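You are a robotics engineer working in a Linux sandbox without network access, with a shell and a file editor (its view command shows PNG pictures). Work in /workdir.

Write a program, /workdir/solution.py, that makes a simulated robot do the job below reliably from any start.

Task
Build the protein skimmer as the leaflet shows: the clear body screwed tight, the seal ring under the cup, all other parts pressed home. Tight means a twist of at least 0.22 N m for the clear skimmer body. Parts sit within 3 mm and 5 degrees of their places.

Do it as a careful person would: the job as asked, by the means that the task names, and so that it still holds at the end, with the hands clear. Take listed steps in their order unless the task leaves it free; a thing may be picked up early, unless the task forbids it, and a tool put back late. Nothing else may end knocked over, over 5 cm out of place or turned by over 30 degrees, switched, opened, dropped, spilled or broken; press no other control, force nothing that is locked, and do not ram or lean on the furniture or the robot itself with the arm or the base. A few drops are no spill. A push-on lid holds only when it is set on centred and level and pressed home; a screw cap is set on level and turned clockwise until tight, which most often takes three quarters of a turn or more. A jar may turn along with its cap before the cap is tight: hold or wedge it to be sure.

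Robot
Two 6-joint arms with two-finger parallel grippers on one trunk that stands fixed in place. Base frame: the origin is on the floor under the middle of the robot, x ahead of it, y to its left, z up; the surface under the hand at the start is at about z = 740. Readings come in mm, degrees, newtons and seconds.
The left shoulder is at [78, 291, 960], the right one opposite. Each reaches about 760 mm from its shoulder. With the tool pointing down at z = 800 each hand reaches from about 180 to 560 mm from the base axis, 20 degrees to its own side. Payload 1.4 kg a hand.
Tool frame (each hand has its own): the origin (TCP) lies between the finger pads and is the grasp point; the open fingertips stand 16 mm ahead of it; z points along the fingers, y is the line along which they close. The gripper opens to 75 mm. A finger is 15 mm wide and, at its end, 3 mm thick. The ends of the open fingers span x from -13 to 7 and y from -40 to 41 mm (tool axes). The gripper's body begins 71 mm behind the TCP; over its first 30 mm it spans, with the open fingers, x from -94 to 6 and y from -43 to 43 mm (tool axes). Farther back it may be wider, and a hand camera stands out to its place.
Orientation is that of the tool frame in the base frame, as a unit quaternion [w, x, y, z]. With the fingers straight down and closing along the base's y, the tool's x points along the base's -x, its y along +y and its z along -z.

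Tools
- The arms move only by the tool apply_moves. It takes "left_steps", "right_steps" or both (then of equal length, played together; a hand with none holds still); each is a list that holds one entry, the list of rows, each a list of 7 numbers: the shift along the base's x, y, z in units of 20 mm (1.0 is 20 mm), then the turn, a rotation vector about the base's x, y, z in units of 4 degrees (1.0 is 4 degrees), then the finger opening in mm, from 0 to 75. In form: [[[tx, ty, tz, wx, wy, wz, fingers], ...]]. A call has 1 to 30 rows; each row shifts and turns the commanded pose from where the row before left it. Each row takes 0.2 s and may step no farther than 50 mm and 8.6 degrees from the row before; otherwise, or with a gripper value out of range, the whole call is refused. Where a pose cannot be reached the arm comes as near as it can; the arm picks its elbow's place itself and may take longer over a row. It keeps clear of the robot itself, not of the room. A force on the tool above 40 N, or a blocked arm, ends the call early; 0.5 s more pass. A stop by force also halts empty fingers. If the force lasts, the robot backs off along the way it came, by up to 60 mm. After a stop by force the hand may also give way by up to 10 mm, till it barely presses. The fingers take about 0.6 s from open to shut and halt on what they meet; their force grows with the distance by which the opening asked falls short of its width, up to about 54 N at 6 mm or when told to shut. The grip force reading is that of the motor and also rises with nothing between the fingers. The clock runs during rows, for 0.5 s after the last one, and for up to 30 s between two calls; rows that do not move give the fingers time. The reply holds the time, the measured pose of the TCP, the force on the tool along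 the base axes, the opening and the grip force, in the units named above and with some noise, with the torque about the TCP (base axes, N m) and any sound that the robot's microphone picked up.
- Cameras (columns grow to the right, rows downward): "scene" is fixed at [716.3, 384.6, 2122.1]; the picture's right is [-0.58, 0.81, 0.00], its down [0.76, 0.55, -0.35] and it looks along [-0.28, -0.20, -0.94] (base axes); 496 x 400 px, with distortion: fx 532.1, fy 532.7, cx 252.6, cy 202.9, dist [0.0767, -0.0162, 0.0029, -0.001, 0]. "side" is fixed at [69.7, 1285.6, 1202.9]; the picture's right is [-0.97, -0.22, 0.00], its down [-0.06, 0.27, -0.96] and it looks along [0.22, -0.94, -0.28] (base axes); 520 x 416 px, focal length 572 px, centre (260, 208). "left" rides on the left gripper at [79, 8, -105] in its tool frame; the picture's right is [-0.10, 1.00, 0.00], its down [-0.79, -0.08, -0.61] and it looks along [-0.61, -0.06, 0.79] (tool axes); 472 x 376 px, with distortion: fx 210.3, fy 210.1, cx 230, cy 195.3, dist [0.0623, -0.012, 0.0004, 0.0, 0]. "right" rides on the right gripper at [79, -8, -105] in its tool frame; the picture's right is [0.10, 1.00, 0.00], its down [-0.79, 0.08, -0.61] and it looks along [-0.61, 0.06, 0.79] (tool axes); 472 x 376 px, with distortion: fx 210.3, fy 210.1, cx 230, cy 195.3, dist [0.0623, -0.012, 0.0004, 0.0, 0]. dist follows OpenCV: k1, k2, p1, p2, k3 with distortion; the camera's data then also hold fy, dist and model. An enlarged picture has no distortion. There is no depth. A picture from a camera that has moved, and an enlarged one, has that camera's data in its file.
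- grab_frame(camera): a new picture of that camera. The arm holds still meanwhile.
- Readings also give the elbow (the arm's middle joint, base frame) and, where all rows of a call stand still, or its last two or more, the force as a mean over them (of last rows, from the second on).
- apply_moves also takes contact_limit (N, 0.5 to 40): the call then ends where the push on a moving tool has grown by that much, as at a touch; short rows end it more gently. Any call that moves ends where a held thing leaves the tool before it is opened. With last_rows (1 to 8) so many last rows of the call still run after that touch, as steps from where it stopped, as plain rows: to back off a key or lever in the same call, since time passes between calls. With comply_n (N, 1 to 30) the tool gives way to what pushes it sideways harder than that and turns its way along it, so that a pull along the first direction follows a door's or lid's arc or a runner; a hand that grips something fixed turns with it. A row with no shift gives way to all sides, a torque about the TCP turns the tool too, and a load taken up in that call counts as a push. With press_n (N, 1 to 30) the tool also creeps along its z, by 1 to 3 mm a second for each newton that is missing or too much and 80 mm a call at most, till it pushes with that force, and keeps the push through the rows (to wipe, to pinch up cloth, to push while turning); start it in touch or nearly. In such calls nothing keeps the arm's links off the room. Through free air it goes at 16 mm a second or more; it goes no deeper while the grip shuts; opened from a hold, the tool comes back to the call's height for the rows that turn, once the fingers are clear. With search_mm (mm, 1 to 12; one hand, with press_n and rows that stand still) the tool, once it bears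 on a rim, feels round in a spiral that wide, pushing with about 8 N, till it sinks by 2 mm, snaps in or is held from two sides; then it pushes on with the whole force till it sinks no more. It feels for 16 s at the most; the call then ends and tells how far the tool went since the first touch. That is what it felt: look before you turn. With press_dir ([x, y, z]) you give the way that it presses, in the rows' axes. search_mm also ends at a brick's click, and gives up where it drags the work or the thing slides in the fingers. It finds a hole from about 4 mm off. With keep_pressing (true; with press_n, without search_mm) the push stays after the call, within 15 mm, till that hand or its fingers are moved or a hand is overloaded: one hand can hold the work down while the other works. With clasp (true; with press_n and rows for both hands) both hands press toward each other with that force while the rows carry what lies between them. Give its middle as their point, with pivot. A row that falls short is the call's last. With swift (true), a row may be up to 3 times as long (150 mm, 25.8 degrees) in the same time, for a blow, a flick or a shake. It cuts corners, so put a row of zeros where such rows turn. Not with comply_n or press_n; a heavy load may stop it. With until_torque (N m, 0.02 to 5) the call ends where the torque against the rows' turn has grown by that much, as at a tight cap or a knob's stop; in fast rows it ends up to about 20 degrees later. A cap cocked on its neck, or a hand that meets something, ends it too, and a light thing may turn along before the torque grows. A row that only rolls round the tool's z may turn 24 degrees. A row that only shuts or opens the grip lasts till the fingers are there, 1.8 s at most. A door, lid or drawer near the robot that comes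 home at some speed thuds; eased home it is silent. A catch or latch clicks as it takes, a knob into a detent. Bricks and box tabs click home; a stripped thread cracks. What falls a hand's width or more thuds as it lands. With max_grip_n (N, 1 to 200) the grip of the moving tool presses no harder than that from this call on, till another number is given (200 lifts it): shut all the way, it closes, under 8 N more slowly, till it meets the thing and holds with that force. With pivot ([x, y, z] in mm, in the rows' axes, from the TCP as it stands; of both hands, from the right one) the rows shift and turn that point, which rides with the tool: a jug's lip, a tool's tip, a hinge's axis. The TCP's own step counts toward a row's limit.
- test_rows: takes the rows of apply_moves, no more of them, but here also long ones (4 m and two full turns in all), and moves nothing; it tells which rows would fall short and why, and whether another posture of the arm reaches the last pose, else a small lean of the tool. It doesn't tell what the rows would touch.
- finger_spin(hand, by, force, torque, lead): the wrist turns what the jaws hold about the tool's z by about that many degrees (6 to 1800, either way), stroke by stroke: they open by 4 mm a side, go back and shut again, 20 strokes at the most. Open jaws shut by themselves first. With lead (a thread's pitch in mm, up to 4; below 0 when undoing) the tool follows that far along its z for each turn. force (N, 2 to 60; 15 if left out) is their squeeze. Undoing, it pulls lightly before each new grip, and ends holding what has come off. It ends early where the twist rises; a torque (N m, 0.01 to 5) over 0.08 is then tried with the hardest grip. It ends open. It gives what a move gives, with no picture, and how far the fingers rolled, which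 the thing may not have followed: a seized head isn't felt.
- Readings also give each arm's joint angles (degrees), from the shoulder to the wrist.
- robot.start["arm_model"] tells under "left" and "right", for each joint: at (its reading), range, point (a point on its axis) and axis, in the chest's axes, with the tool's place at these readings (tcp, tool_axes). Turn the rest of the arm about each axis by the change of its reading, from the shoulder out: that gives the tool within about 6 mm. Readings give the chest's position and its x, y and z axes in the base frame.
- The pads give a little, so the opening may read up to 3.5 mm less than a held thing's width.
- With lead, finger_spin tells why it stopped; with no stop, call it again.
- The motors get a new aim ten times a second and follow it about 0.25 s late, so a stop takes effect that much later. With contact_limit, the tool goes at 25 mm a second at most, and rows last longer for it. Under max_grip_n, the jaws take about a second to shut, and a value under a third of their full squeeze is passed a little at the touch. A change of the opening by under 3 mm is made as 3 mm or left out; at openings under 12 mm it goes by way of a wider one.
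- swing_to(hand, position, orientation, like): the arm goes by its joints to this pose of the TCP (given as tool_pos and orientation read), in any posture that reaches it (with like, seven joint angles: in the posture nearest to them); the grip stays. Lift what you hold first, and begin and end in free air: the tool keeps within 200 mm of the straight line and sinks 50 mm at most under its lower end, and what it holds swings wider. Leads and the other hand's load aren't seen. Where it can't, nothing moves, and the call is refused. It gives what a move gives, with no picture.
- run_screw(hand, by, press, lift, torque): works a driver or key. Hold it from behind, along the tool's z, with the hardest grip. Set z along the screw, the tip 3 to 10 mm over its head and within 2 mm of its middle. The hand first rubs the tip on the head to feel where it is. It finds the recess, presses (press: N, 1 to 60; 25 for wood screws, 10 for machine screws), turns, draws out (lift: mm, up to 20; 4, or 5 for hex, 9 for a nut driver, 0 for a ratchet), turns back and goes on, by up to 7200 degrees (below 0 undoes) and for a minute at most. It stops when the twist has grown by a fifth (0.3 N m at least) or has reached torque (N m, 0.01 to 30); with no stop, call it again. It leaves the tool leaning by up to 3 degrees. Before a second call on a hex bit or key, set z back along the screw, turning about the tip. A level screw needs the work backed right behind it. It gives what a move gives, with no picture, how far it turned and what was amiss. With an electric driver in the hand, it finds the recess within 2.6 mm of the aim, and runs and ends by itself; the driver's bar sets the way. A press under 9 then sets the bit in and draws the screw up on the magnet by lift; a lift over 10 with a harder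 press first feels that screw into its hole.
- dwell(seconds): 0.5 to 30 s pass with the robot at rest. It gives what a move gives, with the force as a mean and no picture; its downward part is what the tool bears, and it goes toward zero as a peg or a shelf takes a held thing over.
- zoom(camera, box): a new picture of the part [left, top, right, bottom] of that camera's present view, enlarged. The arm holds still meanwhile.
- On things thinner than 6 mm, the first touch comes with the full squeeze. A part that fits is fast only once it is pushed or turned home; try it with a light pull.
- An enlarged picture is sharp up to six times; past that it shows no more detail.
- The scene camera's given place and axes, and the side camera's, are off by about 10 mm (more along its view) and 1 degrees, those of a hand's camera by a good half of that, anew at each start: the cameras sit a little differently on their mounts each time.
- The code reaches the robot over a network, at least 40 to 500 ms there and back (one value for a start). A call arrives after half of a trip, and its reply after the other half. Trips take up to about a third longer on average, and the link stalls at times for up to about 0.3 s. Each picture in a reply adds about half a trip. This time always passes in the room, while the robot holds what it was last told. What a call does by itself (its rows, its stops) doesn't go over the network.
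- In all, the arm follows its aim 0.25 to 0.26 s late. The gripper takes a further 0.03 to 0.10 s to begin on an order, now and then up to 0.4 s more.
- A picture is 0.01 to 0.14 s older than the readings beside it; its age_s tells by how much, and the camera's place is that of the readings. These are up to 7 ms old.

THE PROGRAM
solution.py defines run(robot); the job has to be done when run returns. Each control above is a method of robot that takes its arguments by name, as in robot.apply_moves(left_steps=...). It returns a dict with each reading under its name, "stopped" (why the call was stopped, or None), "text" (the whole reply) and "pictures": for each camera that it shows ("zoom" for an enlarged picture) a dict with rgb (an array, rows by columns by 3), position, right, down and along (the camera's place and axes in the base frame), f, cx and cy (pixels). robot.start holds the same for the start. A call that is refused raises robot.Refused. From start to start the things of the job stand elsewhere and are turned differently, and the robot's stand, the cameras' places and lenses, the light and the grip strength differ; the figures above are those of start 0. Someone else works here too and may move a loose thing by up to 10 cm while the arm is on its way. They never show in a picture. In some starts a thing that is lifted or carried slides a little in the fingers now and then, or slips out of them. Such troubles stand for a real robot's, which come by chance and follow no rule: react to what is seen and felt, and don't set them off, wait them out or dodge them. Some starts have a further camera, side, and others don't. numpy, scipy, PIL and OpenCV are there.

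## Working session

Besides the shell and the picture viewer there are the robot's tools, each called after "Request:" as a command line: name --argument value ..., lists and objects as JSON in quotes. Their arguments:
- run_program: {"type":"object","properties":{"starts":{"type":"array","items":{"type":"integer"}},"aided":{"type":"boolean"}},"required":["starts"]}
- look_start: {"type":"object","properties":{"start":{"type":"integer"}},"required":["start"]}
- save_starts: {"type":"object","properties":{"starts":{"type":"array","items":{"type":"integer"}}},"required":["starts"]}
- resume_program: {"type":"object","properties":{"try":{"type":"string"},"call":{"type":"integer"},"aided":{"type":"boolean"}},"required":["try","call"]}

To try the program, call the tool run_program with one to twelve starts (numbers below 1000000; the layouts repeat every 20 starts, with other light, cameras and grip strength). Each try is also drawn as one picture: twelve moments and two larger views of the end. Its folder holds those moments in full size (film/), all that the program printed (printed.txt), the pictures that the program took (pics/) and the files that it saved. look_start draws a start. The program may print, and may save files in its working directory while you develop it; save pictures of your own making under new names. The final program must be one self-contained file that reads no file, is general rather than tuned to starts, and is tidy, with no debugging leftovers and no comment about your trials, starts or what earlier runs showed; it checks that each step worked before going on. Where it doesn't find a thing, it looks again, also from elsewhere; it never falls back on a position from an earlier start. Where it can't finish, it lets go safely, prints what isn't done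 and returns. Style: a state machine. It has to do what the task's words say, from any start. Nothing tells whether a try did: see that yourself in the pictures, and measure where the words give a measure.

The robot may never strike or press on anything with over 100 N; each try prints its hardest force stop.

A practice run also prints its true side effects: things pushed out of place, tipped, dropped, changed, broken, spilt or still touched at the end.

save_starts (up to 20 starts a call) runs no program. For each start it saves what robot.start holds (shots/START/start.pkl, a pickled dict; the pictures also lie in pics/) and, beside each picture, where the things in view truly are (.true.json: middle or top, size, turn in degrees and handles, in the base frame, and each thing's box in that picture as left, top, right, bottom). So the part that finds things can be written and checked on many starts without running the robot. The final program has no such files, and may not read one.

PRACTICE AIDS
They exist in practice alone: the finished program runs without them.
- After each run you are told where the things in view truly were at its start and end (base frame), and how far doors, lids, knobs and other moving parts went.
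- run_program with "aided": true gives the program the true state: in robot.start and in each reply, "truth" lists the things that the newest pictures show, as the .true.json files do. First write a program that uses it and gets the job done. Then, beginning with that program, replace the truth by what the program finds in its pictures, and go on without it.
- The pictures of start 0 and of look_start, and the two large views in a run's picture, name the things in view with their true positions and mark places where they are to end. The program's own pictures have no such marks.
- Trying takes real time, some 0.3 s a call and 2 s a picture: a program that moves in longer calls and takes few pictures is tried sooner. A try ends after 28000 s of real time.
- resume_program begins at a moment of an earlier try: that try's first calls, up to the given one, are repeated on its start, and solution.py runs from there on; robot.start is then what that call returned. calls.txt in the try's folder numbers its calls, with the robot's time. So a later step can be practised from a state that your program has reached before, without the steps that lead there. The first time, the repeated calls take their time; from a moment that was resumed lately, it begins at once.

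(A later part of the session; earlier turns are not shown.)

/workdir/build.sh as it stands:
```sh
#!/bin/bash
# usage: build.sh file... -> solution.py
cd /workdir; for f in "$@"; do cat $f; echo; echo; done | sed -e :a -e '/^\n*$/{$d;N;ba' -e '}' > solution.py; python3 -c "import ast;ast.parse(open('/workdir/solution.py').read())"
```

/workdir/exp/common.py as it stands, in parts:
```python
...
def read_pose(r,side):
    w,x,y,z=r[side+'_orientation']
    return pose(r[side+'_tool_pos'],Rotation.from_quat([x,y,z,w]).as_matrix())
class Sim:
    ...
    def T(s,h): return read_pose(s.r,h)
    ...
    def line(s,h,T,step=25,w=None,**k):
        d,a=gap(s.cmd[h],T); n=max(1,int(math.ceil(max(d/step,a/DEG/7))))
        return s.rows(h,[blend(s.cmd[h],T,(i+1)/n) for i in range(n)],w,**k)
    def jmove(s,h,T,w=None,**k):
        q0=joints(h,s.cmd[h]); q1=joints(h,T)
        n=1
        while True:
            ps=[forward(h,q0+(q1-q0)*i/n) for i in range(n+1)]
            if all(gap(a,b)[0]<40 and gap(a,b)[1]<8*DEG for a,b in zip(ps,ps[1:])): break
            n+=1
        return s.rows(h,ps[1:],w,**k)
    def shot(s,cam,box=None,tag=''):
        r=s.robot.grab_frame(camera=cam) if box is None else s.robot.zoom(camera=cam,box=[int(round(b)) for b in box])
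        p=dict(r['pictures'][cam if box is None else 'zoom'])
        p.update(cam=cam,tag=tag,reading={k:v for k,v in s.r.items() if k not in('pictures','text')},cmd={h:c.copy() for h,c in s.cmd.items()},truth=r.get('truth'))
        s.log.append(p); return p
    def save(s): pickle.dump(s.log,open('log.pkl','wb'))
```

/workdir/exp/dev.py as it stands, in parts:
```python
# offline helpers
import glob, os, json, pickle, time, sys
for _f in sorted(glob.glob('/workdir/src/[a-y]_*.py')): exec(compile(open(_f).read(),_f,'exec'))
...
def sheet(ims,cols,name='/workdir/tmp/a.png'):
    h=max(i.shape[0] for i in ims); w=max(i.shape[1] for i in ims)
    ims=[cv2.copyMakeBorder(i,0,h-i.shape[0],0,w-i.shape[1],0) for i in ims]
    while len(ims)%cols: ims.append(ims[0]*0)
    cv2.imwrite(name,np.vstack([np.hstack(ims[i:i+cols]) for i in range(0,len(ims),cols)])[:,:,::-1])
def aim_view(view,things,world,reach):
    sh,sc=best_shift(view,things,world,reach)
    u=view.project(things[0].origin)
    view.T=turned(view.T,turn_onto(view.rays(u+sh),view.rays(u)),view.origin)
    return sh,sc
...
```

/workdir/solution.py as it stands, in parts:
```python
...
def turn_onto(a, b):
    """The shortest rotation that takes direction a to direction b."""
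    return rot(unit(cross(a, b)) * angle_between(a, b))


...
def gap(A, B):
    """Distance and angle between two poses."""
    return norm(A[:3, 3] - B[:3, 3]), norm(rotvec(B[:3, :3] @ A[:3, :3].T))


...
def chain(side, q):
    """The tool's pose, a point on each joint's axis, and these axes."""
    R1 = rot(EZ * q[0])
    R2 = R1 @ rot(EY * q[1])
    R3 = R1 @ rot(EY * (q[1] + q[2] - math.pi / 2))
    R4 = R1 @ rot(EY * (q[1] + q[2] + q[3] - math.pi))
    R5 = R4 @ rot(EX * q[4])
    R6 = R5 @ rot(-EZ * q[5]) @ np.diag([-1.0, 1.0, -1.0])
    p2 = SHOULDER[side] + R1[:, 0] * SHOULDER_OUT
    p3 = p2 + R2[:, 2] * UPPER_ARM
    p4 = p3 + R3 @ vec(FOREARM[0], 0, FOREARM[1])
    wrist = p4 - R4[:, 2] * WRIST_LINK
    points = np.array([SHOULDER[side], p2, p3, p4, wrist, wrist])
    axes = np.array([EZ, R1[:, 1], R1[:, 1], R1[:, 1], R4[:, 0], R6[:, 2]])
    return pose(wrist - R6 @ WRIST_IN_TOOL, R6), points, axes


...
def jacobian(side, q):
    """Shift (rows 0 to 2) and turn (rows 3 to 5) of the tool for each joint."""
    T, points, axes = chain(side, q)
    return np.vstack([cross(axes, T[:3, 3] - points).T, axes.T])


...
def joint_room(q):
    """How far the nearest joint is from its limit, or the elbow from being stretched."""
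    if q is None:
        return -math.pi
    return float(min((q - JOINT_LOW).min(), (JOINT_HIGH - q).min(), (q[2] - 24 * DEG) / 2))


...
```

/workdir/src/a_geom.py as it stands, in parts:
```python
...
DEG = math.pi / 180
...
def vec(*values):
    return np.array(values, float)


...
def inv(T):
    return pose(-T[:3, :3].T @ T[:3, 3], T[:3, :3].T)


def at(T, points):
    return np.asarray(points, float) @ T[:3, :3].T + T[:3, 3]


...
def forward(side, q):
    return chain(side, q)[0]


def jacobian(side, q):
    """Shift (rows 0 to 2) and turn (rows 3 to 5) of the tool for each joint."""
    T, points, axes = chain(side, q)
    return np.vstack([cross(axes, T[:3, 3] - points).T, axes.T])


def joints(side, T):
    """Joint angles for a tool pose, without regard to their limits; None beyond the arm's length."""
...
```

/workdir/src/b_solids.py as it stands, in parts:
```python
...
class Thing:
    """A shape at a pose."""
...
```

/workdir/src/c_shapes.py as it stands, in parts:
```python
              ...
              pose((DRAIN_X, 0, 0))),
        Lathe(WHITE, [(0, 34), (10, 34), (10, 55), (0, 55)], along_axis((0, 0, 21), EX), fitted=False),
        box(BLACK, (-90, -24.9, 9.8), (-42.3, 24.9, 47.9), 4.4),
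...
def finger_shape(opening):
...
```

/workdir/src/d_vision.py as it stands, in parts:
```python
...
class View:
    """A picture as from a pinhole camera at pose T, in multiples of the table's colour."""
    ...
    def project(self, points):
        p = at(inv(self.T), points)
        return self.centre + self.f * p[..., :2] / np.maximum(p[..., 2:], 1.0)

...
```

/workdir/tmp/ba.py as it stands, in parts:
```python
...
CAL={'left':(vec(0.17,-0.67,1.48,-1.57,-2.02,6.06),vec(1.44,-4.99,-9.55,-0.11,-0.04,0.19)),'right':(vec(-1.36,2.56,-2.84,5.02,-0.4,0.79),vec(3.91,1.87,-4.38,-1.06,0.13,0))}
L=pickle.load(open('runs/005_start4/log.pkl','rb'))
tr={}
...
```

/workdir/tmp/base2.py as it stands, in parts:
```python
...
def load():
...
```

```bash
cd /workdir && grep -v "^right\|^chest\|^left_elbow\|^left_joint\|^left_gr\|^left_wid\|^left joints" runs/008_start4/printed.txt | head -90
```

```text
arrive   t 3.0 dp [0.9 1.  4.5] z 824.5 e [ 0.01  0.71  0.13 -0.38 -0.3  -0.13] F [0.6, 0.0, 2.2] [0.01, 0.03, 0.0] 
dwell    t 4.2 dp [0.9 0.9 4.5] z 824.5 e [ 0.02  0.71  0.13 -0.37 -0.3  -0.12] F [0.3, -0.5, 0.7] [0.01, 0.03, 0.01] 
dwell    t 5.9 dp [0.9 0.9 4.5] z 824.5 e [ 0.02  0.71  0.13 -0.37 -0.3  -0.12] F [0.8, 0.0, 1.3] [0.03, 0.02, -0.02] 
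dwell    t 9.6 dp [0.9 0.9 4.5] z 824.5 e [ 0.02  0.71  0.13 -0.37 -0.3  -0.12] F [0.4, -0.7, 1.7] [0.03, 0.03, -0.01] 
down.7   t 10.6 dp [0.9 0.7 4.2] z 823.5 e [ 0.06  0.59  0.23 -0.47 -0.31 -0.08] F [-0.7, 0.2, 2.0] [0.01, 0.01, 0.01] 
down.7   t 11.5 dp [1.  1.  3.9] z 822.5 e [ 0.01  0.54  0.23 -0.42 -0.31 -0.13] F [-0.9, 0.2, 1.2] [0.02, 0.03, -0.05] 
down.7   t 12.4 dp [1.  1.  4.6] z 822.5 e [ 0.01  0.62  0.3  -0.56 -0.31 -0.13] F [-1.2, -0.1, 1.6] [0.03, 0.0, 0.03] 
down.7   t 13.3 dp [1.6 0.8 4.7] z 821.9 e [ 0.05  0.62  0.33 -0.48 -0.3  -0.09] F [-0.6, 0.7, 1.4] [0.01, 0.04, -0.06] 
down.7   t 14.3 dp [1.8 0.7 5.1] z 821.6 e [ 0.08  0.63  0.41 -0.58 -0.3  -0.18] F [-0.1, 0.1, 2.5] [0.03, 0.01, -0.07] 
down.7   t 15.2 dp [1.9 1.2 5.6] z 821.4 e [-0.01  0.67  0.5  -0.7  -0.29 -0.15] F [-0.1, -0.4, 0.7] [0.03, 0.04, -0.02] 
up1.5    t 16.1 dp [1.9 1.2 4.1] z 821.4 e [-0.01  0.49  0.37 -0.39 -0.29 -0.15] F [0.1, -0.1, 1.2] [0.04, 0.02, -0.02] 
up1.5    t 17.1 dp [1.9 0.9 2.7] z 821.5 e [ 0.04  0.32  0.24 -0.09 -0.3  -0.1 ] F [-1.1, 0.5, 1.2] [0.03, -0.03, -0.03] 
up1.5    t 18.0 dp [0.8 1.1 1.2] z 821.5 e [-0.05  0.16  0.08 -0.01 -0.18 -0.29] F [-1.5, 0.1, 0.3] [0.01, -0.03, 0.02] 
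up1.5    t 18.9 dp [ 0.3  1.2 -0.2] z 821.6 e [-0.06 -0.   -0.05  0.17 -0.19 -0.31] F [-0.5, 0.5, 0.0] [0.03, -0.02, 0.02] 
up1.5    t 19.8 dp [-1.5  1.  -1.6] z 821.7 e [-0.04 -0.1  -0.28  0.15 -0.22 -0.29] F [-1.6, -0.6, -1.7] [0.02, -0.05, 0.0] 
up1.5    t 20.8 dp [-2.   0.6 -3. ] z 821.8 e [ 0.02 -0.35 -0.28  0.17 -0.25 -0.23] F [-0.9, 0.1, -1.5] [0.06, -0.02, -0.03] 
up1.5    t 21.7 dp [-2.5  0.6 -4. ] z 822.3 e [ 0.02 -0.46 -0.38  0.27 -0.26 -0.23] F [-1.4, 0.6, -1.3] [0.01, -0.03, -0.02] 
up1.5    t 22.6 dp [-2.7  0.6 -4.9] z 822.9 e [ 0.02 -0.71 -0.25  0.16 -0.29 -0.13] F [-0.7, -0.6, -1.6] [0.03, -0.03, -0.01] 
j+1      t 23.9 dp [ 1.4  -1.82  3.9 ] z 804.7 e [ 0.27  0.7   0.04 -0.26  0.15  0.06] F [1.3, 0.3, 0.1] [-0.05, 0.01, 0.01] 
 more    t 24.9 dp [ 2.92 -1.7   4.09] z 803.6 e [ 0.19  0.67  0.16 -0.09  0.34 -0.01] F [0.1, -0.4, 0.5] [0.0, 0.03, 0.01] 
 more    t 25.8 dp [ 0.96 -1.76  2.67] z 800.9 e [ 0.04  0.6  -0.12 -0.04  0.57 -0.03] F [-3.8, -1.4, 0.5] [-0.07, -0.03, 0.01] 
 more    t 26.7 dp [ 2.2  -2.13  3.15] z 800.1 e [ 0.29  0.53  0.11 -0.1   0.25  0.07] F [0.1, -0.8, 1.2] [0.02, 0.03, 0.03] 
j-1      t 28.1 dp [-2.85  2.18 -5.11] z 818.5 e [-0.22 -0.81 -0.17  0.11 -0.38 -0.06] F [-0.1, 1.6, -1.5] [0.07, -0.05, -0.05] 
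 more    t 29.0 dp [-2.98  2.05 -5.7 ] z 819.3 e [-0.11 -1.06  0.05 -0.12 -0.58  0.04] F [0.4, 0.9, -0.7] [-0.01, -0.02, -0.02] 
 more    t 29.9 dp [-2.9   1.12 -4.6 ] z 821.8 e [-0.16 -0.72 -0.16 -0.   -0.13 -0.07] F [0.8, -0.2, -1.5] [0.06, 0.03, -0.03] 
 more    t 30.8 dp [-3.7  2.2 -5.3] z 822.5 e [-0.27 -0.78 -0.26  0.01 -0.29 -0.07] F [0.1, 0.0, -1.3] [0.06, -0.04, -0.06] 
j+1      t 32.2 dp [ 3.   -2.22  3.8 ] z 804.6 e [ 0.3   0.58  0.22 -0.11  0.29  0.1 ] F [1.9, -0.8, 1.5] [-0.01, 0.06, 0.07] 
 more    t 33.1 dp [ 1.82 -1.7   2.19] z 801.7 e [ 0.13  0.25  0.27 -0.24  0.39  0.05] F [-0.8, -0.8, 1.0] [-0.02, -0.01, 0.02] 
 more    t 34.0 dp [ 3.16 -1.66  3.27] z 801.5 e [ 0.07  0.38  0.4  -0.23  0.59 -0.01] F [-0.1, -1.1, 0.9] [-0.07, 0.02, 0.06] 
 more    t 35.0 dp [ 2.6  -1.93  3.35] z 800.3 e [ 0.31  0.49  0.23 -0.17  0.13  0.2 ] F [-0.3, -0.9, 1.2] [-0.02, -0.01, 0.05] 
j-1      t 36.3 dp [-3.15  2.48 -5.01] z 818.6 e [-0.29 -0.66 -0.36  0.26 -0.21 -0.58] F [0.9, 0.5, -1.9] [0.03, -0.01, -0.02] 
 more    t 37.2 dp [-3.98  1.65 -6.  ] z 819.0 e [-0.14 -0.83 -0.39  0.17 -0.3  -0.42] F [-0.2, 0.3, -1.3] [0.01, -0.02, -0.04] 
 more    t 38.3 dp [-2.8   2.52 -4.2 ] z 822.2 e [-0.26 -0.7  -0.09 -0.08 -0.32 -0.41] F [5.5, 1.0, -1.2] [0.07, 0.03, 0.0] 
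 more    t 39.3 dp [-2.9  2.2 -4.5] z 823.3 e [-0.13 -0.54 -0.39  0.27 -0.48 -0.4 ] F [1.2, 0.1, -1.5] [0.04, -0.02, -0.02] 
above    t 40.4 dp [0.8 2.4 3.8] z 788.8 e [-0.1   0.72 -0.07 -0.16 -0.49 -0.37] F [-0.4, 0.7, 2.0] [0.04, 0.03, -0.02] 
STOP stopped in row 21 (left hand): the force on the tool changed by as much as was asked; the commanded pose now lies on the row's line, as far along as the tool got
time_s: 45.2
left_tool_pos: [403.0, 333.1, 755.3]
left_orientation: [0.093, 0.001, 0.996, 0.006]
left_ft_force: [0.0, 0.0, 0.9]
left_ft_torque: [0.03, 0.02, -0.02]
stopped in row 21 (left hand): the force on the tool changed by as much as was asked; the commanded pose now lies on the row's line, as far along as the tool got
touch    t 45.2 dp [0. 0. 0.] z 755.3 e [0. 0. 0. 0. 0. 0.] F [0.0, 0.0, 0.9] [0.03, 0.02, -0.02] stopped in row 21 (left hand): the force on the tool changed by as much as was asked; the commanded pose now lies on the row's line, as far along as the tool got
dwell    t 47.0 dp [0. 0. 0.] z 755.3 e [0. 0. 0. 0. 0. 0.] F [0.3, 0.9, -0.3] [-0.02, 0.02, 0.02] 
zero     t 47.9 dp [0. 0. 0.] z 755.3 e [0. 0. 0. 0. 0. 0.] F [0.4, -0.6, -0.3] [0.01, 0.03, -0.01] 
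up20     t 48.8 dp [-5.9 -0.5 -7. ] z 768.3 e [-0.01 -0.89 -0.63  0.35  0.01 -0.01] F [-0.3, 0.2, -1.6] [0.0, -0.03, 0.02] 
dither   t 50.9 dp [-0.7 -1.  -1.3] z 774.0 e [ 0.06 -0.23  0.01 -0.02  0.21 -0.04] F [-1.7, 0.1, 0.6] [-0.01, -0.02, 0.0] 
swing    t 51.9 dp [-1.9  1.2 -4.4] z 780.6 e [-0.13 -0.49 -0.49  0.74 -0.08 -0.48] F [1.6, 0.2, -2.9] [0.02, -0.06, -0.02] 
dither   t 54.1 dp [-0.1  0.  -0.9] z 784.1 e [-0.05 -0.29  0.22 -0.18  0.1  -0.04] F [-2.6, 0.0, -0.2] [0.01, -0.02, -0.04] 
push     t 55.0 dp [2.4 0.6 4. ] z 784.0 e [-0.15  0.55  0.27 -0.28  0.18 -0.01] F [-0.1, 0.0, 1.6] [-0.01, 0.04, -0.02] 
push     t 56.0 dp [3.1 0.7 4.1] z 779.1 e [-0.15  0.38  0.6  -0.55  0.17 -0.02] F [0.1, 0.6, 1.6] [-0.01, 0.01, -0.01] 
push     t 56.9 dp [1.8 0.6 4.2] z 774.2 e [-0.15  0.62  0.21 -0.41  0.17 -0.02] F [0.4, -0.1, 1.1] [-0.04, 0.08, 0.01] 
push     t 57.8 dp [2.8 0.6 4.7] z 769.7 e [-0.14  0.55  0.5  -0.62  0.17 -0.01] F [-0.6, -0.3, 0.9] [0.01, 0.03, -0.06] 
push     t 58.8 dp [2.  0.7 4. ] z 764.0 e [-0.17  0.58  0.23 -0.38  0.17 -0.03] F [-0.6, 0.6, 1.6] [0.0, 0.03, 0.0] 
push     t 59.7 dp [3.  0.3 4.5] z 759.5 e [-0.09  0.6   0.36 -0.42  0.17  0.04] F [0.2, -1.0, 1.6] [-0.02, 0.01, -0.05] 
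push     t 60.6 dp [3.  0.4 5. ] z 755.0 e [-0.1   0.61  0.5  -0.69  0.16  0.03] F [0.2, 0.8, 3.8] [-0.06, 0.07, -0.02] 
push     t 61.5 dp [3.  0.5 9.9] z 754.9 e [-0.07  1.49  0.49 -1.43  0.05  0.05] F [-2.8, -1.3, 6.0] [0.01, -0.04, -0.01] 
push     t 62.5 dp [ 3.   0.7 14.8] z 754.8 e [-0.1   2.3   0.61 -2.36  0.05  0.02] F [-2.2, -0.5, 8.7] [0.05, -0.01, -0.04] 
push     t 63.4 dp [ 3.   1.  19.6] z 754.6 e [-0.16  3.1   0.71 -3.26  0.05  0.08] F [-2.2, -0.9, 12.9] [0.03, -0.03, 0.0] 
push     t 64.3 dp [ 3.   0.6 24.4] z 754.4 e [-0.08  3.85  0.9  -4.31  0.04  0.04] F [-5.3, 0.4, 17.8] [0.01, -0.06, 0.0] 
push     t 65.3 dp [ 3.1  0.6 29.1] z 754.1 e [-0.07  4.5   1.25 -5.54  0.02  0.05] F [-6.8, 0.0, 21.8] [0.02, 0.0, -0.05] 
back     t 66.6 dp [-4.9  0.4 -5.4] z 779.6 e [-0.22 -0.73 -0.4   0.06  0.16  0.02] F [0.2, 0.6, -2.5] [-0.03, -0.04, 0.03] 
dither   t 68.8 dp [-0.4 -0.8 -1.1] z 783.9 e [ 0.   -0.19 -0.02  0.06  0.2   0.25] F [1.2, 0.0, -1.2] [0.01, 0.03, 0.0] 
near     t 69.7 dp [ 3.7 -0.5  4.5] z 767.5 e [0.02 0.79 0.01 0.21 0.17 0.27] F [-0.8, 0.0, 1.5] [0.0, 0.11, 0.03] 
time_s: 70.6
left_tool_pos: [403.1, 329.4, 761.0]
left_orientation: [0.094, -0.002, 0.996, -0.001]
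left_ft_force: [0.5, -0.2, 1.9]
left_ft_torque: [-0.04, 0.04, 0.07]
press1   t 70.6 dp [ 3.1 -0.6 -2. ] z 761.0 e [ 0.03 -0.27 -0.15  1.19  0.15  0.28] F [0.5, -0.2, 1.9] [-0.04, 0.04, 0.07] 
time_s: 73.3
left_tool_pos: [403.0, 329.4, 753.8]
left_orientation: [0.093, -0.002, 0.996, 0.0]
left_ft_force: [-6.2, -1.3, 19.5]
left_mean force: [-4.35, -0.31, 15.51]
left_ft_torque: [0.05, -0.05, -0.01]
press10  t 73.3 dp [ 3.  -0.6 -9.2] z 753.8 e [ 0.09 -1.46 -0.32  2.44  0.02  0.33] F [-6.2, -1.3, 19.5] [0.05, -0.05, -0.01] 
dwell    t 75.0 dp [ 3.  -0.6 -9.1] z 753.9 e [ 0.09 -1.44 -0.31  2.42  0.02  0.33] F [-6.8, -0.4, 20.5] [0.06, -0.08, -0.03] 
up30     t 76.2 dp [  3.4  -0.5 -37.7] z 755.3 e [ 0.03 -5.64 -1.77  8.08  0.14  0.27] F [1.4, -0.1, 0.9] [0.01, 0.06, 0.02] 
dither   t 78.3 dp [  1.3  -0.6 -37. ] z 756.0 e [ 0.08 -5.43 -1.95  7.7  -0.01  0.31] F [3.1, 0.4, -1.5] [0.02, 0.03, 0.02] 
```

```bash
cd /workdir
cat > tmp/k.py <<'E'
exec(open('/workdir/exp/dev.py').read())
rec=pickle.load(open('runs/008_start4/rec.pkl','rb'))
P=[r for r in rec if r[0]=='push'][5:]
for tag,q,qc,F,M in P:
    J=jacobian('left',q); J[:3]/=1000
    print((qc-q)/DEG, -J.T@np.r_[F,M])
E
python3 tmp/k.py
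```

```text
[-0.09  0.6   0.36 -0.42  0.17  0.04] [ 0.4   0.53  0.32  0.02  0.2  -0.  ]
[-0.1   0.61  0.5  -0.69  0.16  0.03] [-0.25  1.21  0.71 -0.01 -0.08 -0.04]
[-0.07  1.49  0.49 -1.43  0.05  0.05] [ 0.37  1.39 -0.13 -0.66  0.16  0.05]
[-0.1   2.3   0.61 -2.36  0.05  0.02] [ 0.14  2.38  0.61 -0.53  0.   -0.03]
[-0.16  3.1   0.71 -3.26  0.05  0.08] [ 0.24  3.75  1.35 -0.51  0.08  0.03]
[-0.08  3.85  0.9  -4.31  0.04  0.04] [-0.3   4.76  0.98 -1.22 -0.17 -0.02]
[-0.07  4.5   1.25 -5.54  0.02  0.05] [-0.16  5.68  0.97 -1.67 -0.13 -0.05]
```

```bash
cd /workdir && cat > tmp/hand.py <<'E'
exec(open('/workdir/exp/dev.py').read())
L=pickle.load(open('runs/005_start4/log.pkl','rb'))
ims=[]
for i0,i,plane in ((0,1,'xz'),(2,3,'yz')):
    p=L[i0]; v=View(p); q=joints('left',read_pose(p['reading'],'left'))+vec(0.17,-0.67,1.48,-1.57,-2.02,6.06)*DEG
    b=Thing(finger_shape(75),forward('left',q))
    aim_view(v,[b],[b],120); T0=View(p).T
    w=View(L[i]); w.T=v.T@inv(T0)@w.T
    a,z=np.meshgrid(np.arange(-170,130,0.4),np.arange(-320,30,0.4))
    P=np.stack([a,0*a,z],-1) if plane=='xz' else np.stack([0*a-30,a+20,z],-1)
    im=cv2.remap(w.rgb,w.project(at(b.T,P)).astype(np.float32),None,cv2.INTER_CUBIC)
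    im=(np.clip(im/255.,0,1)**0.6*255).astype(np.uint8)
    for x in range(-160,130,20):
        u=int((x+170)/.4); cv2.line(im,(u,0),(u,im.shape[0]),(0,200,0) if x%100 else (255,0,0),1); cv2.putText(im,str(x if plane=='xz' else x+20),(u,12),0,.35,(255,255,0))
    for y in range(-300,30,20):
        u=int((y+320)/.4); cv2.line(im,(0,u),(im.shape[1],u),(0,200,0) if y%100 else (255,0,0),1); cv2.putText(im,str(y),(0,u),0,.35,(255,255,0))
    ims.append(im)
sheet(ims,2)
E
python3 tmp/hand.py
```

```text
(no output)
```

View /workdir/tmp/a.png

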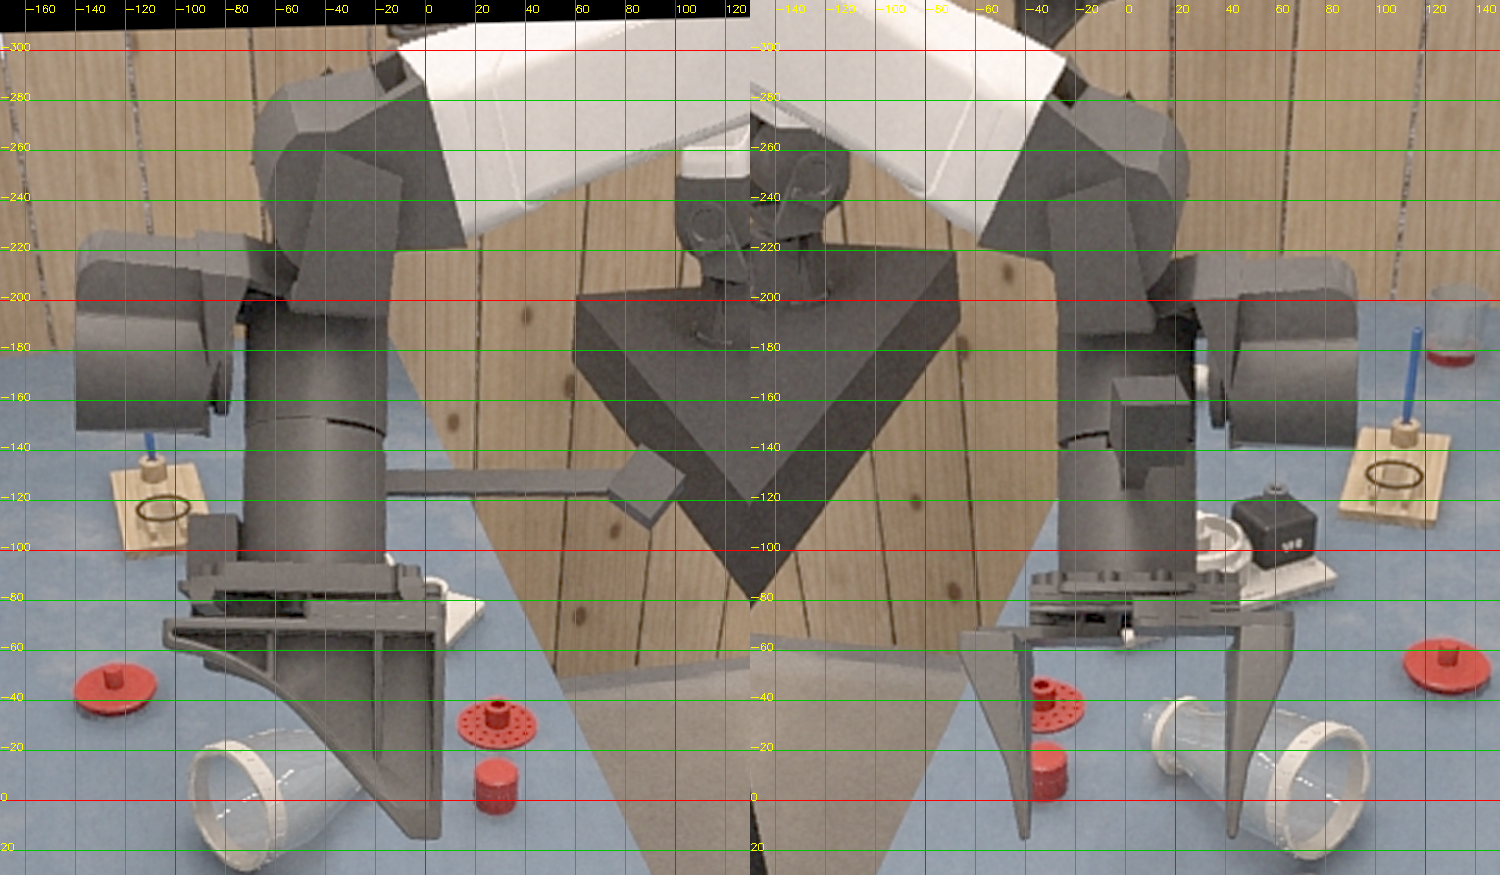

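```bash
cd /workdir
python3 - <<'E'
exec(open('/workdir/exp/dev.py').read())
for s in range(20):
    d=pickle.load(open(f'shots/{s}/start.pkl','rb')); p=d['pictures']['scene']; q=d['pictures']['side']
    m=inv(read_pose(d,'left'))@View(d['pictures']['left']).T
    print(s,p['position'].round(),p['along'],round(p['f']),p['rgb'].shape[:2],'| side',q['position'].round(),'| hand',m[:3,3].round(1),m[:3,2],round(d['pictures']['left']['f']),d['pictures']['left']['rgb'].shape[:2],d['chest position'])
E
```

```text
0 [ 716.  385. 2122.] [-0.28 -0.2  -0.94] 532 (400, 496) | side [  70. 1286. 1203.] | hand [  79.2    7.5 -105.2] [-0.61 -0.06  0.79] 210 (376, 472) [0.0, 0.1, 959.9]
1 [ 202. -218. 1867.] [ 0.13  0.13 -0.98] 299 (400, 496) | side [ -85. -809. 1311.] | hand [  79.6    7.7 -105.5] [-0.61 -0.06  0.79] 210 (376, 472) [0.0, 0.1, 959.9]
2 [   4.  419. 2060.] [ 0.19 -0.3  -0.94] 504 (400, 496) | side [ -31. 1132. 1373.] | hand [  79.2    7.5 -105.4] [-0.61 -0.06  0.79] 210 (376, 472) [0.0, 0.1, 959.9]
3 [ 112. -116. 1870.] [ 0.19  0.15 -0.97] 405 (400, 496) | side [  44.  919. 1068.] | hand [  79.3    8.  -105. ] [-0.61 -0.06  0.79] 210 (376, 472) [0.0, -0.2, 960.1]
4 [  64.  -28. 1848.] [ 0.34 -0.06 -0.94] 361 (400, 496) | side [ 565.  815. 1310.] | hand [  79.5    7.5 -104.9] [-0.61 -0.06  0.79] 210 (376, 472) [-0.0, -0.1, 960.1]
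5 [ 701.  105. 2104.] [-0.31 -0.1  -0.95] 532 (400, 496) | side [ 184.  833. 1150.] | hand [  79.7    7.6 -105.1] [-0.61 -0.06  0.79] 210 (376, 472) [0.1, -0.0, 960.1]
6 [ 148.  -71. 1830.] [ 0.23  0.17 -0.96] 360 (400, 496) | side [ 142.  935. 1117.] | hand [  79.5    7.7 -105.3] [-0.61 -0.06  0.79] 210 (376, 472) [-0.1, 0.1, 960.0]
7 [  19. -427. 2150.] [ 0.26  0.2  -0.94] 423 (400, 496) | side [ 533.  786. 1063.] | hand [  80.5    7.5 -104.2] [-0.61 -0.06  0.79] 210 (376, 472) [-0.1, 0.1, 959.9]
8 [ 431.  -38. 1940.] [ 0.04 -0.05 -1.  ] 383 (400, 496) | side [-261. -818. 1114.] | hand [  79.5    7.8 -105.3] [-0.61 -0.06  0.79] 210 (376, 472) [-0.1, -0.1, 959.8]
9 [ 534.  -66. 1841.] [-0.2   0.06 -0.98] 375 (400, 496) | side [  16.  830. 1173.] | hand [  79.3    7.5 -105. ] [-0.61 -0.06  0.79] 210 (376, 472) [-0.1, 0.0, 959.8]
10 [ 812. -227. 2184.] [-0.37  0.11 -0.92] 532 (400, 496) | side [ -27.  909. 1250.] | hand [  79.5    7.5 -105.4] [-0.61 -0.06  0.79] 210 (376, 472) [0.0, -0.1, 959.9]
11 [ 320. -184. 1819.] [ 0.16  0.18 -0.97] 348 (400, 496) | side [ 497. 1292. 1130.] | hand [  79.4    7.4 -105. ] [-0.61 -0.06  0.79] 210 (376, 472) [-0.0, 0.0, 959.9]
12 [ 154. -149. 1830.] [ 0.3   0.16 -0.94] 378 (400, 496) | side [-106.  751. 1180.] | hand [  79.8    7.6 -105.1] [-0.61 -0.06  0.79] 210 (376, 472) [0.1, -0.0, 959.9]
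13 [ 128.  -84. 1850.] [ 0.3   0.11 -0.95] 380 (400, 496) | side [ 874.  801. 1217.] | hand [  79.7    7.4 -105.2] [-0.61 -0.06  0.79] 210 (376, 472) [0.0, -0.0, 959.9]
14 [ 107.   71. 2176.] [ 0.17 -0.08 -0.98] 532 (400, 496) | side [ 145.  844. 1110.] | hand [  79.9    7.3 -105. ] [-0.61 -0.06  0.79] 210 (376, 472) [0.1, -0.1, 960.0]
15 [ 226. -202. 1873.] [ 0.13  0.19 -0.97] 410 (400, 496) | side [ 458.  855. 1260.] | hand [  80.3    7.5 -104.6] [-0.61 -0.06  0.79] 210 (376, 472) [0.1, -0.1, 959.9]
16 [ 653. -191. 2269.] [-0.26  0.02 -0.97] 532 (400, 496) | side [-364. -847. 1290.] | hand [  79.4    7.6 -105.2] [-0.61 -0.06  0.79] 210 (376, 472) [-0.0, -0.0, 960.0]
17 [ 774.   54. 1818.] [-0.36 -0.02 -0.93] 374 (400, 496) | side [ 159. 1268. 1128.] | hand [  79.4    7.6 -105.1] [-0.61 -0.06  0.79] 210 (376, 472) [-0.0, 0.1, 960.0]
18 [ -10. -280. 2074.] [ 0.3   0.21 -0.93] 532 (400, 496) | side [ 145. -828. 1144.] | hand [  79.7    7.4 -104.9] [-0.61 -0.06  0.79] 210 (376, 472) [0.0, 0.1, 960.1]
19 [ 256.  351. 1872.] [ 0.15 -0.23 -0.96] 376 (400, 496) | side [ 188. 1027. 1178.] | hand [  79.8    7.6 -105.1] [-0.61 -0.06  0.79] 210 (376, 472) [0.0, -0.0, 960.0]
```

```bash
cd /workdir && cp -r src src_old && cat > src/a_geom.py <<'E'
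"""Builds the protein skimmer with two soft arms.

The parts are known by their shapes. Their outlines are fitted to the pictures, and one Kalman filter
turns these fits into the poses of the parts and the errors of the arms and cameras. A state machine
(see Assembly) picks each part, lines it up by sight, presses or screws it home and checks the result.
"""
import math

import cv2
import numpy as np
from scipy.spatial import ConvexHull
from scipy.spatial.transform import Rotation

# ------------------------------------------------------------------ geometry
# Lengths are in mm, angles in radians, poses are 4 x 4 matrices; most functions also take stacks of them.

DEG = math.pi / 180
TABLE = 740.0
EX, EY, EZ = np.eye(3)
LEVEL = np.array([1.0, 1.0, 0.0])


def vec(*values):
    return np.array(values, float)


def norm(v):
    return np.linalg.norm(v, axis=-1)


def unit(v):
    return v / np.maximum(norm(v), 1e-12)[..., None]


def cross(a, b):
    return np.stack([a[..., 1] * b[..., 2] - a[..., 2] * b[..., 1],
                     a[..., 2] * b[..., 0] - a[..., 0] * b[..., 2],
                     a[..., 0] * b[..., 1] - a[..., 1] * b[..., 0]], -1)


def wrap(angle):
    return (angle + math.pi) % (2 * math.pi) - math.pi


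def heading(angle):
    return np.stack([np.cos(angle), np.sin(angle), 0 * angle], -1)


def azimuth(v):
    return np.arctan2(v[..., 1], v[..., 0])


def angle_between(a, b):
    return np.arctan2(norm(cross(a, b)), (a * b).sum(-1))


def rot(turn):
    return cv2.Rodrigues(np.array(turn, float))[0]


def rotvec(R):
    return Rotation.from_matrix(R[..., :3, :3]).as_rotvec()


def turn_onto(a, b):
    """The shortest rotation that takes direction a to direction b."""
    across = cross(a, b)
    if norm(across) < 1e-9:
        across = cross(a, vec(0.6, 0.8, 0) if abs(a[2]) > 0.5 else EZ)
    return rot(unit(across) * angle_between(a, b))


def pose(p=(0, 0, 0), R=np.eye(3)):
    T = np.zeros(np.broadcast_shapes(np.shape(p)[:-1], R.shape[:-2]) + (4, 4))
    T[..., :3, :3], T[..., :3, 3], T[..., 3, 3] = R, p, 1
    return T


def spin(axis, angle):
    """The pose that is turned about the x, y or z axis (0, 1 or 2)."""
    T = np.zeros(np.shape(angle) + (4, 4)) + np.eye(4)
    i, j = (axis + 1) % 3, (axis + 2) % 3
    T[..., i, i] = T[..., j, j] = np.cos(angle)
    T[..., j, i], T[..., i, j] = np.sin(angle), -np.sin(angle)
    return T


def inv(T):
    R = np.swapaxes(T[..., :3, :3], -1, -2)
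    return pose(-(R @ T[..., :3, 3:])[..., 0], R)


def at(T, points):
    """Where points that are given in the frame T lie."""
    points = np.asarray(points, float)
    if points.ndim == 1:
        return T[..., :3, :3] @ points + T[..., :3, 3]
    return points @ np.swapaxes(T[..., :3, :3], -1, -2) + T[..., None, :3, 3]


def shifted(T, shift):
    return pose(T[..., :3, 3] + shift, T[..., :3, :3])


def turned(T, R, about):
    return pose(about - R @ about, R) @ T


def twisted(T, twist, about):
    """T turned about a point by the last three values, and shifted by the first three."""
    return shifted(turned(T, rot(twist[3:]), about), twist[:3])


def twist_between(A, B, about):
    """The twist about a point that takes pose A to pose B."""
    step = B @ inv(A)
    return np.r_[at(step, about) - about, rotvec(step)]


def moved_pivot(old, new):
    """The matrix that restates a twist about one point as a twist about another."""
    M = np.eye(6)
    M[:3, 3:] = cross(np.eye(3), new - old).T
    return M


def standing(x, y, z=TABLE, yaw=0.0):
    return pose((x, y, z)) @ spin(2, yaw)


def blend(A, B, s):
    return twisted(A, s * twist_between(A, B, A[:3, 3]), A[:3, 3])


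def gap(A, B):
    """Distance and angle between two poses."""
    return norm(A[..., :3, 3] - B[..., :3, 3]), norm(rotvec(B @ inv(A)))


def tool_pose(p, facing, lean):
    """A tool pose with level jaws, the fingers leaning from straight down toward `facing`."""
    return pose(p) @ spin(2, facing) @ spin(1, math.pi - lean)


# ------------------------------------------------------------------ kinematics
# Joints: shoulder yaw, three pitches, wrist yaw, roll.

SHOULDER = {"left": vec(60, 300, 960), "right": vec(60, -300, 960)}
SHOULDER_OUT, UPPER_ARM, FOREARM, WRIST_LINK = 20.0, 264.0, (245.0, 60.0), 74.0
WRIST_IN_TOOL = vec(-44, 0, -166.3)
JOINT_LOW = vec(-140, -88, 2, -88, -88, -118) * DEG
JOINT_HIGH = vec(140, 118, 175, 88, 88, 118) * DEG


def chain(side, q):
    """The tool's pose, a point on each joint's axis, and these axes."""
    q = np.moveaxis(q, -1, 0)
    turret = pose(SHOULDER[side]) @ spin(2, q[0])
    upper = turret @ pose((SHOULDER_OUT, 0, 0)) @ spin(1, q[1])
    fore = upper @ pose((0, 0, UPPER_ARM)) @ spin(1, q[2] - math.pi / 2)
    link = fore @ pose((FOREARM[0], 0, FOREARM[1])) @ spin(1, q[3] - math.pi / 2)
    wrist = link @ pose((0, 0, -WRIST_LINK)) @ spin(0, q[4])
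    hand = wrist @ spin(2, -q[5]) @ spin(1, math.pi)
    frames = (turret, upper, fore, link, wrist, hand)
    points = np.stack([frame[..., :3, 3] for frame in frames], -2)
    axes = np.stack([frame[..., :3, k] for frame, k in zip(frames, (2, 1, 1, 1, 0, 2))], -2)
    return hand @ pose(-WRIST_IN_TOOL), points, axes


def forward(side, q):
    return chain(side, q)[0]


def jacobian(side, q):
    """Shift (rows 0 to 2) and turn (rows 3 to 5) of the tool for each joint."""
    T, points, axes = chain(side, q)
    return np.vstack([cross(axes, T[:3, 3] - points).T, axes.T])


def joints(side, T):
    """Joint angles for a tool pose, without regard to their limits; the elbow is straight if it lies too far."""
    w = at(T, WRIST_IN_TOOL) - SHOULDER[side]
    yaw = azimuth(w)
    R = spin(2, -yaw) @ T
    swing = np.arcsin(np.clip(R[..., 1, 2], -1, 1))
    pitch = np.arctan2(-R[..., 0, 2], -R[..., 2, 2])
    R = spin(0, -swing) @ spin(1, -pitch) @ R
    out = norm(w[..., :2]) - SHOULDER_OUT + WRIST_LINK * np.sin(pitch)
    up = w[..., 2] + WRIST_LINK * np.cos(pitch)
    fore = math.hypot(*FOREARM)
    c = np.clip((out ** 2 + up ** 2 - UPPER_ARM ** 2 - fore ** 2) / (2 * UPPER_ARM * fore), -1, 1)
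    bend = np.arccos(c)
    shoulder = np.arctan2(out, up) - np.arctan2(fore * np.sin(bend), UPPER_ARM + fore * c)
    elbow = bend + math.atan2(FOREARM[1], FOREARM[0])
    return np.stack([yaw, shoulder, elbow, wrap(pitch + math.pi - shoulder - elbow), swing,
                     np.arctan2(R[..., 1, 0], -R[..., 0, 0])], -1)


def joint_room(q):
    """How far the nearest joint is from its limit, or the elbow from being stretched."""
    return np.minimum(np.minimum(q - JOINT_LOW, JOINT_HIGH - q).min(-1), (q[..., 2] - 26 * DEG) / 2)
E
sed -i 's/along_axis((0, 0, 21), EX)/pose((0, 0, 21)) @ spin(1, 90 * DEG)/' src/c_shapes.py
sed -i 's/^import glob, os, json, pickle, time, sys/import glob, os, json, pickle, time, sys\ndef tool_axes(f,l): return tool_pose((0,0,0),f,l)[:3,:3]/' exp/dev.py
python3 - <<'E'
exec(open('/workdir/exp/dev.py').read())
old={}; exec(open('/workdir/src_old/a_geom.py').read(),old)
rng=np.random.default_rng(0); Q=rng.uniform(JOINT_LOW,JOINT_HIGH,(2000,6)); Q[:,1]=np.abs(Q[:,1])*.5; Q[:,2]=np.clip(Q[:,2],.5,2.2)
t=time.time(); T=forward('left',Q); print(time.time()-t); t=time.time(); Q2=joints('left',T); print(time.time()-t, np.percentile(np.abs(wrap(Q2-Q)).max(1),[50,90,99]))
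print(np.abs(T[5]-old['forward']('left',Q[5])).max(), np.abs(jacobian('left',Q[5])-old['jacobian']('left',Q[5])).max())
t=time.time()
for i in range(200): forward('left',Q[i])
print((time.time()-t)/200)
A=T[3]; tw=vec(1,2,3,.001,.002,-.001); a=vec(10,20,30); b=vec(100,-50,70)
print(np.abs(twisted(A,tw,a)-twisted(A,moved_pivot(a,b)@tw,b)).max(), twist_between(A,twisted(A,tw,a),a))
for p,f,l in (((170,500,1040),-25,15),((150,500,1040),-30,20),((130,520,1040),-20,20),((200,480,1040),-30,25)):
    print(p,joints('left',tool_pose(p,f*DEG,l*DEG))/DEG)
print(forward('left',vec(80,-5,105,55,-20,100)*DEG))
E
```

```text
0.0022592544555664062
0.0010387897491455078 [0. 0. 0.]
2.7755575615628914e-16 2.842170943040401e-14
8.282303810119629e-05
0.0003150098424669068 [ 1.  2.  3.  0.  0. -0.]
(170, 500, 1040) [ 61.32  -8.03  96.95  90.09 -14.97  86.2 ]
(150, 500, 1040) [ 69.77  -8.28  97.36  94.46 -19.7  100.39]
(130, 520, 1040) [ 76.18  -6.38  95.7   92.92 -19.88  96.58]
(200, 480, 1040) [ 59.79  -8.43  97.92  90.41 -25.    89.76]
[[  -0.86    0.31    0.41  138.29]
 [   0.46    0.83    0.33  650.93]
 [  -0.23    0.47   -0.85 1020.64]
 [   0.      0.      0.      1.  ]]
```

```bash
cd /workdir && cat > exp/e5.py <<'E'
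def run(robot):
    s=Sim(robot)
    for h,sg in (('left',1),('right',-1)):
        s.jmove(h,tool_pose((150,520*sg,1020),-15*sg*DEG,22*DEG))
    p=s.shot('scene',tag='full'); H,W=p['rgb'].shape[:2]
    C=pose(p['position'],np.column_stack([p['right'],p['down'],p['along']]))
    for x in (320,600):
        for y in (-470,-160,150,460):
            c=at(inv(C),(x,y,760)); u=p['cx']+p['f']*c[0]/c[2]; v=p['cy']+p['f']*c[1]/c[2]; r=p['f']*235/c[2]
            s.shot('scene',[max(0,u-r),max(0,v-r),min(W,u+r),min(H,v+r)],'tile')
    for h in ('left','right'):
        s.shot(h,tag='full'); s.shot(h,[110,110,350,300],'finger')
    s.save()
E
./build.sh src/a_geom.py exp/common.py exp/e5.py
```

```text
(no output)
```

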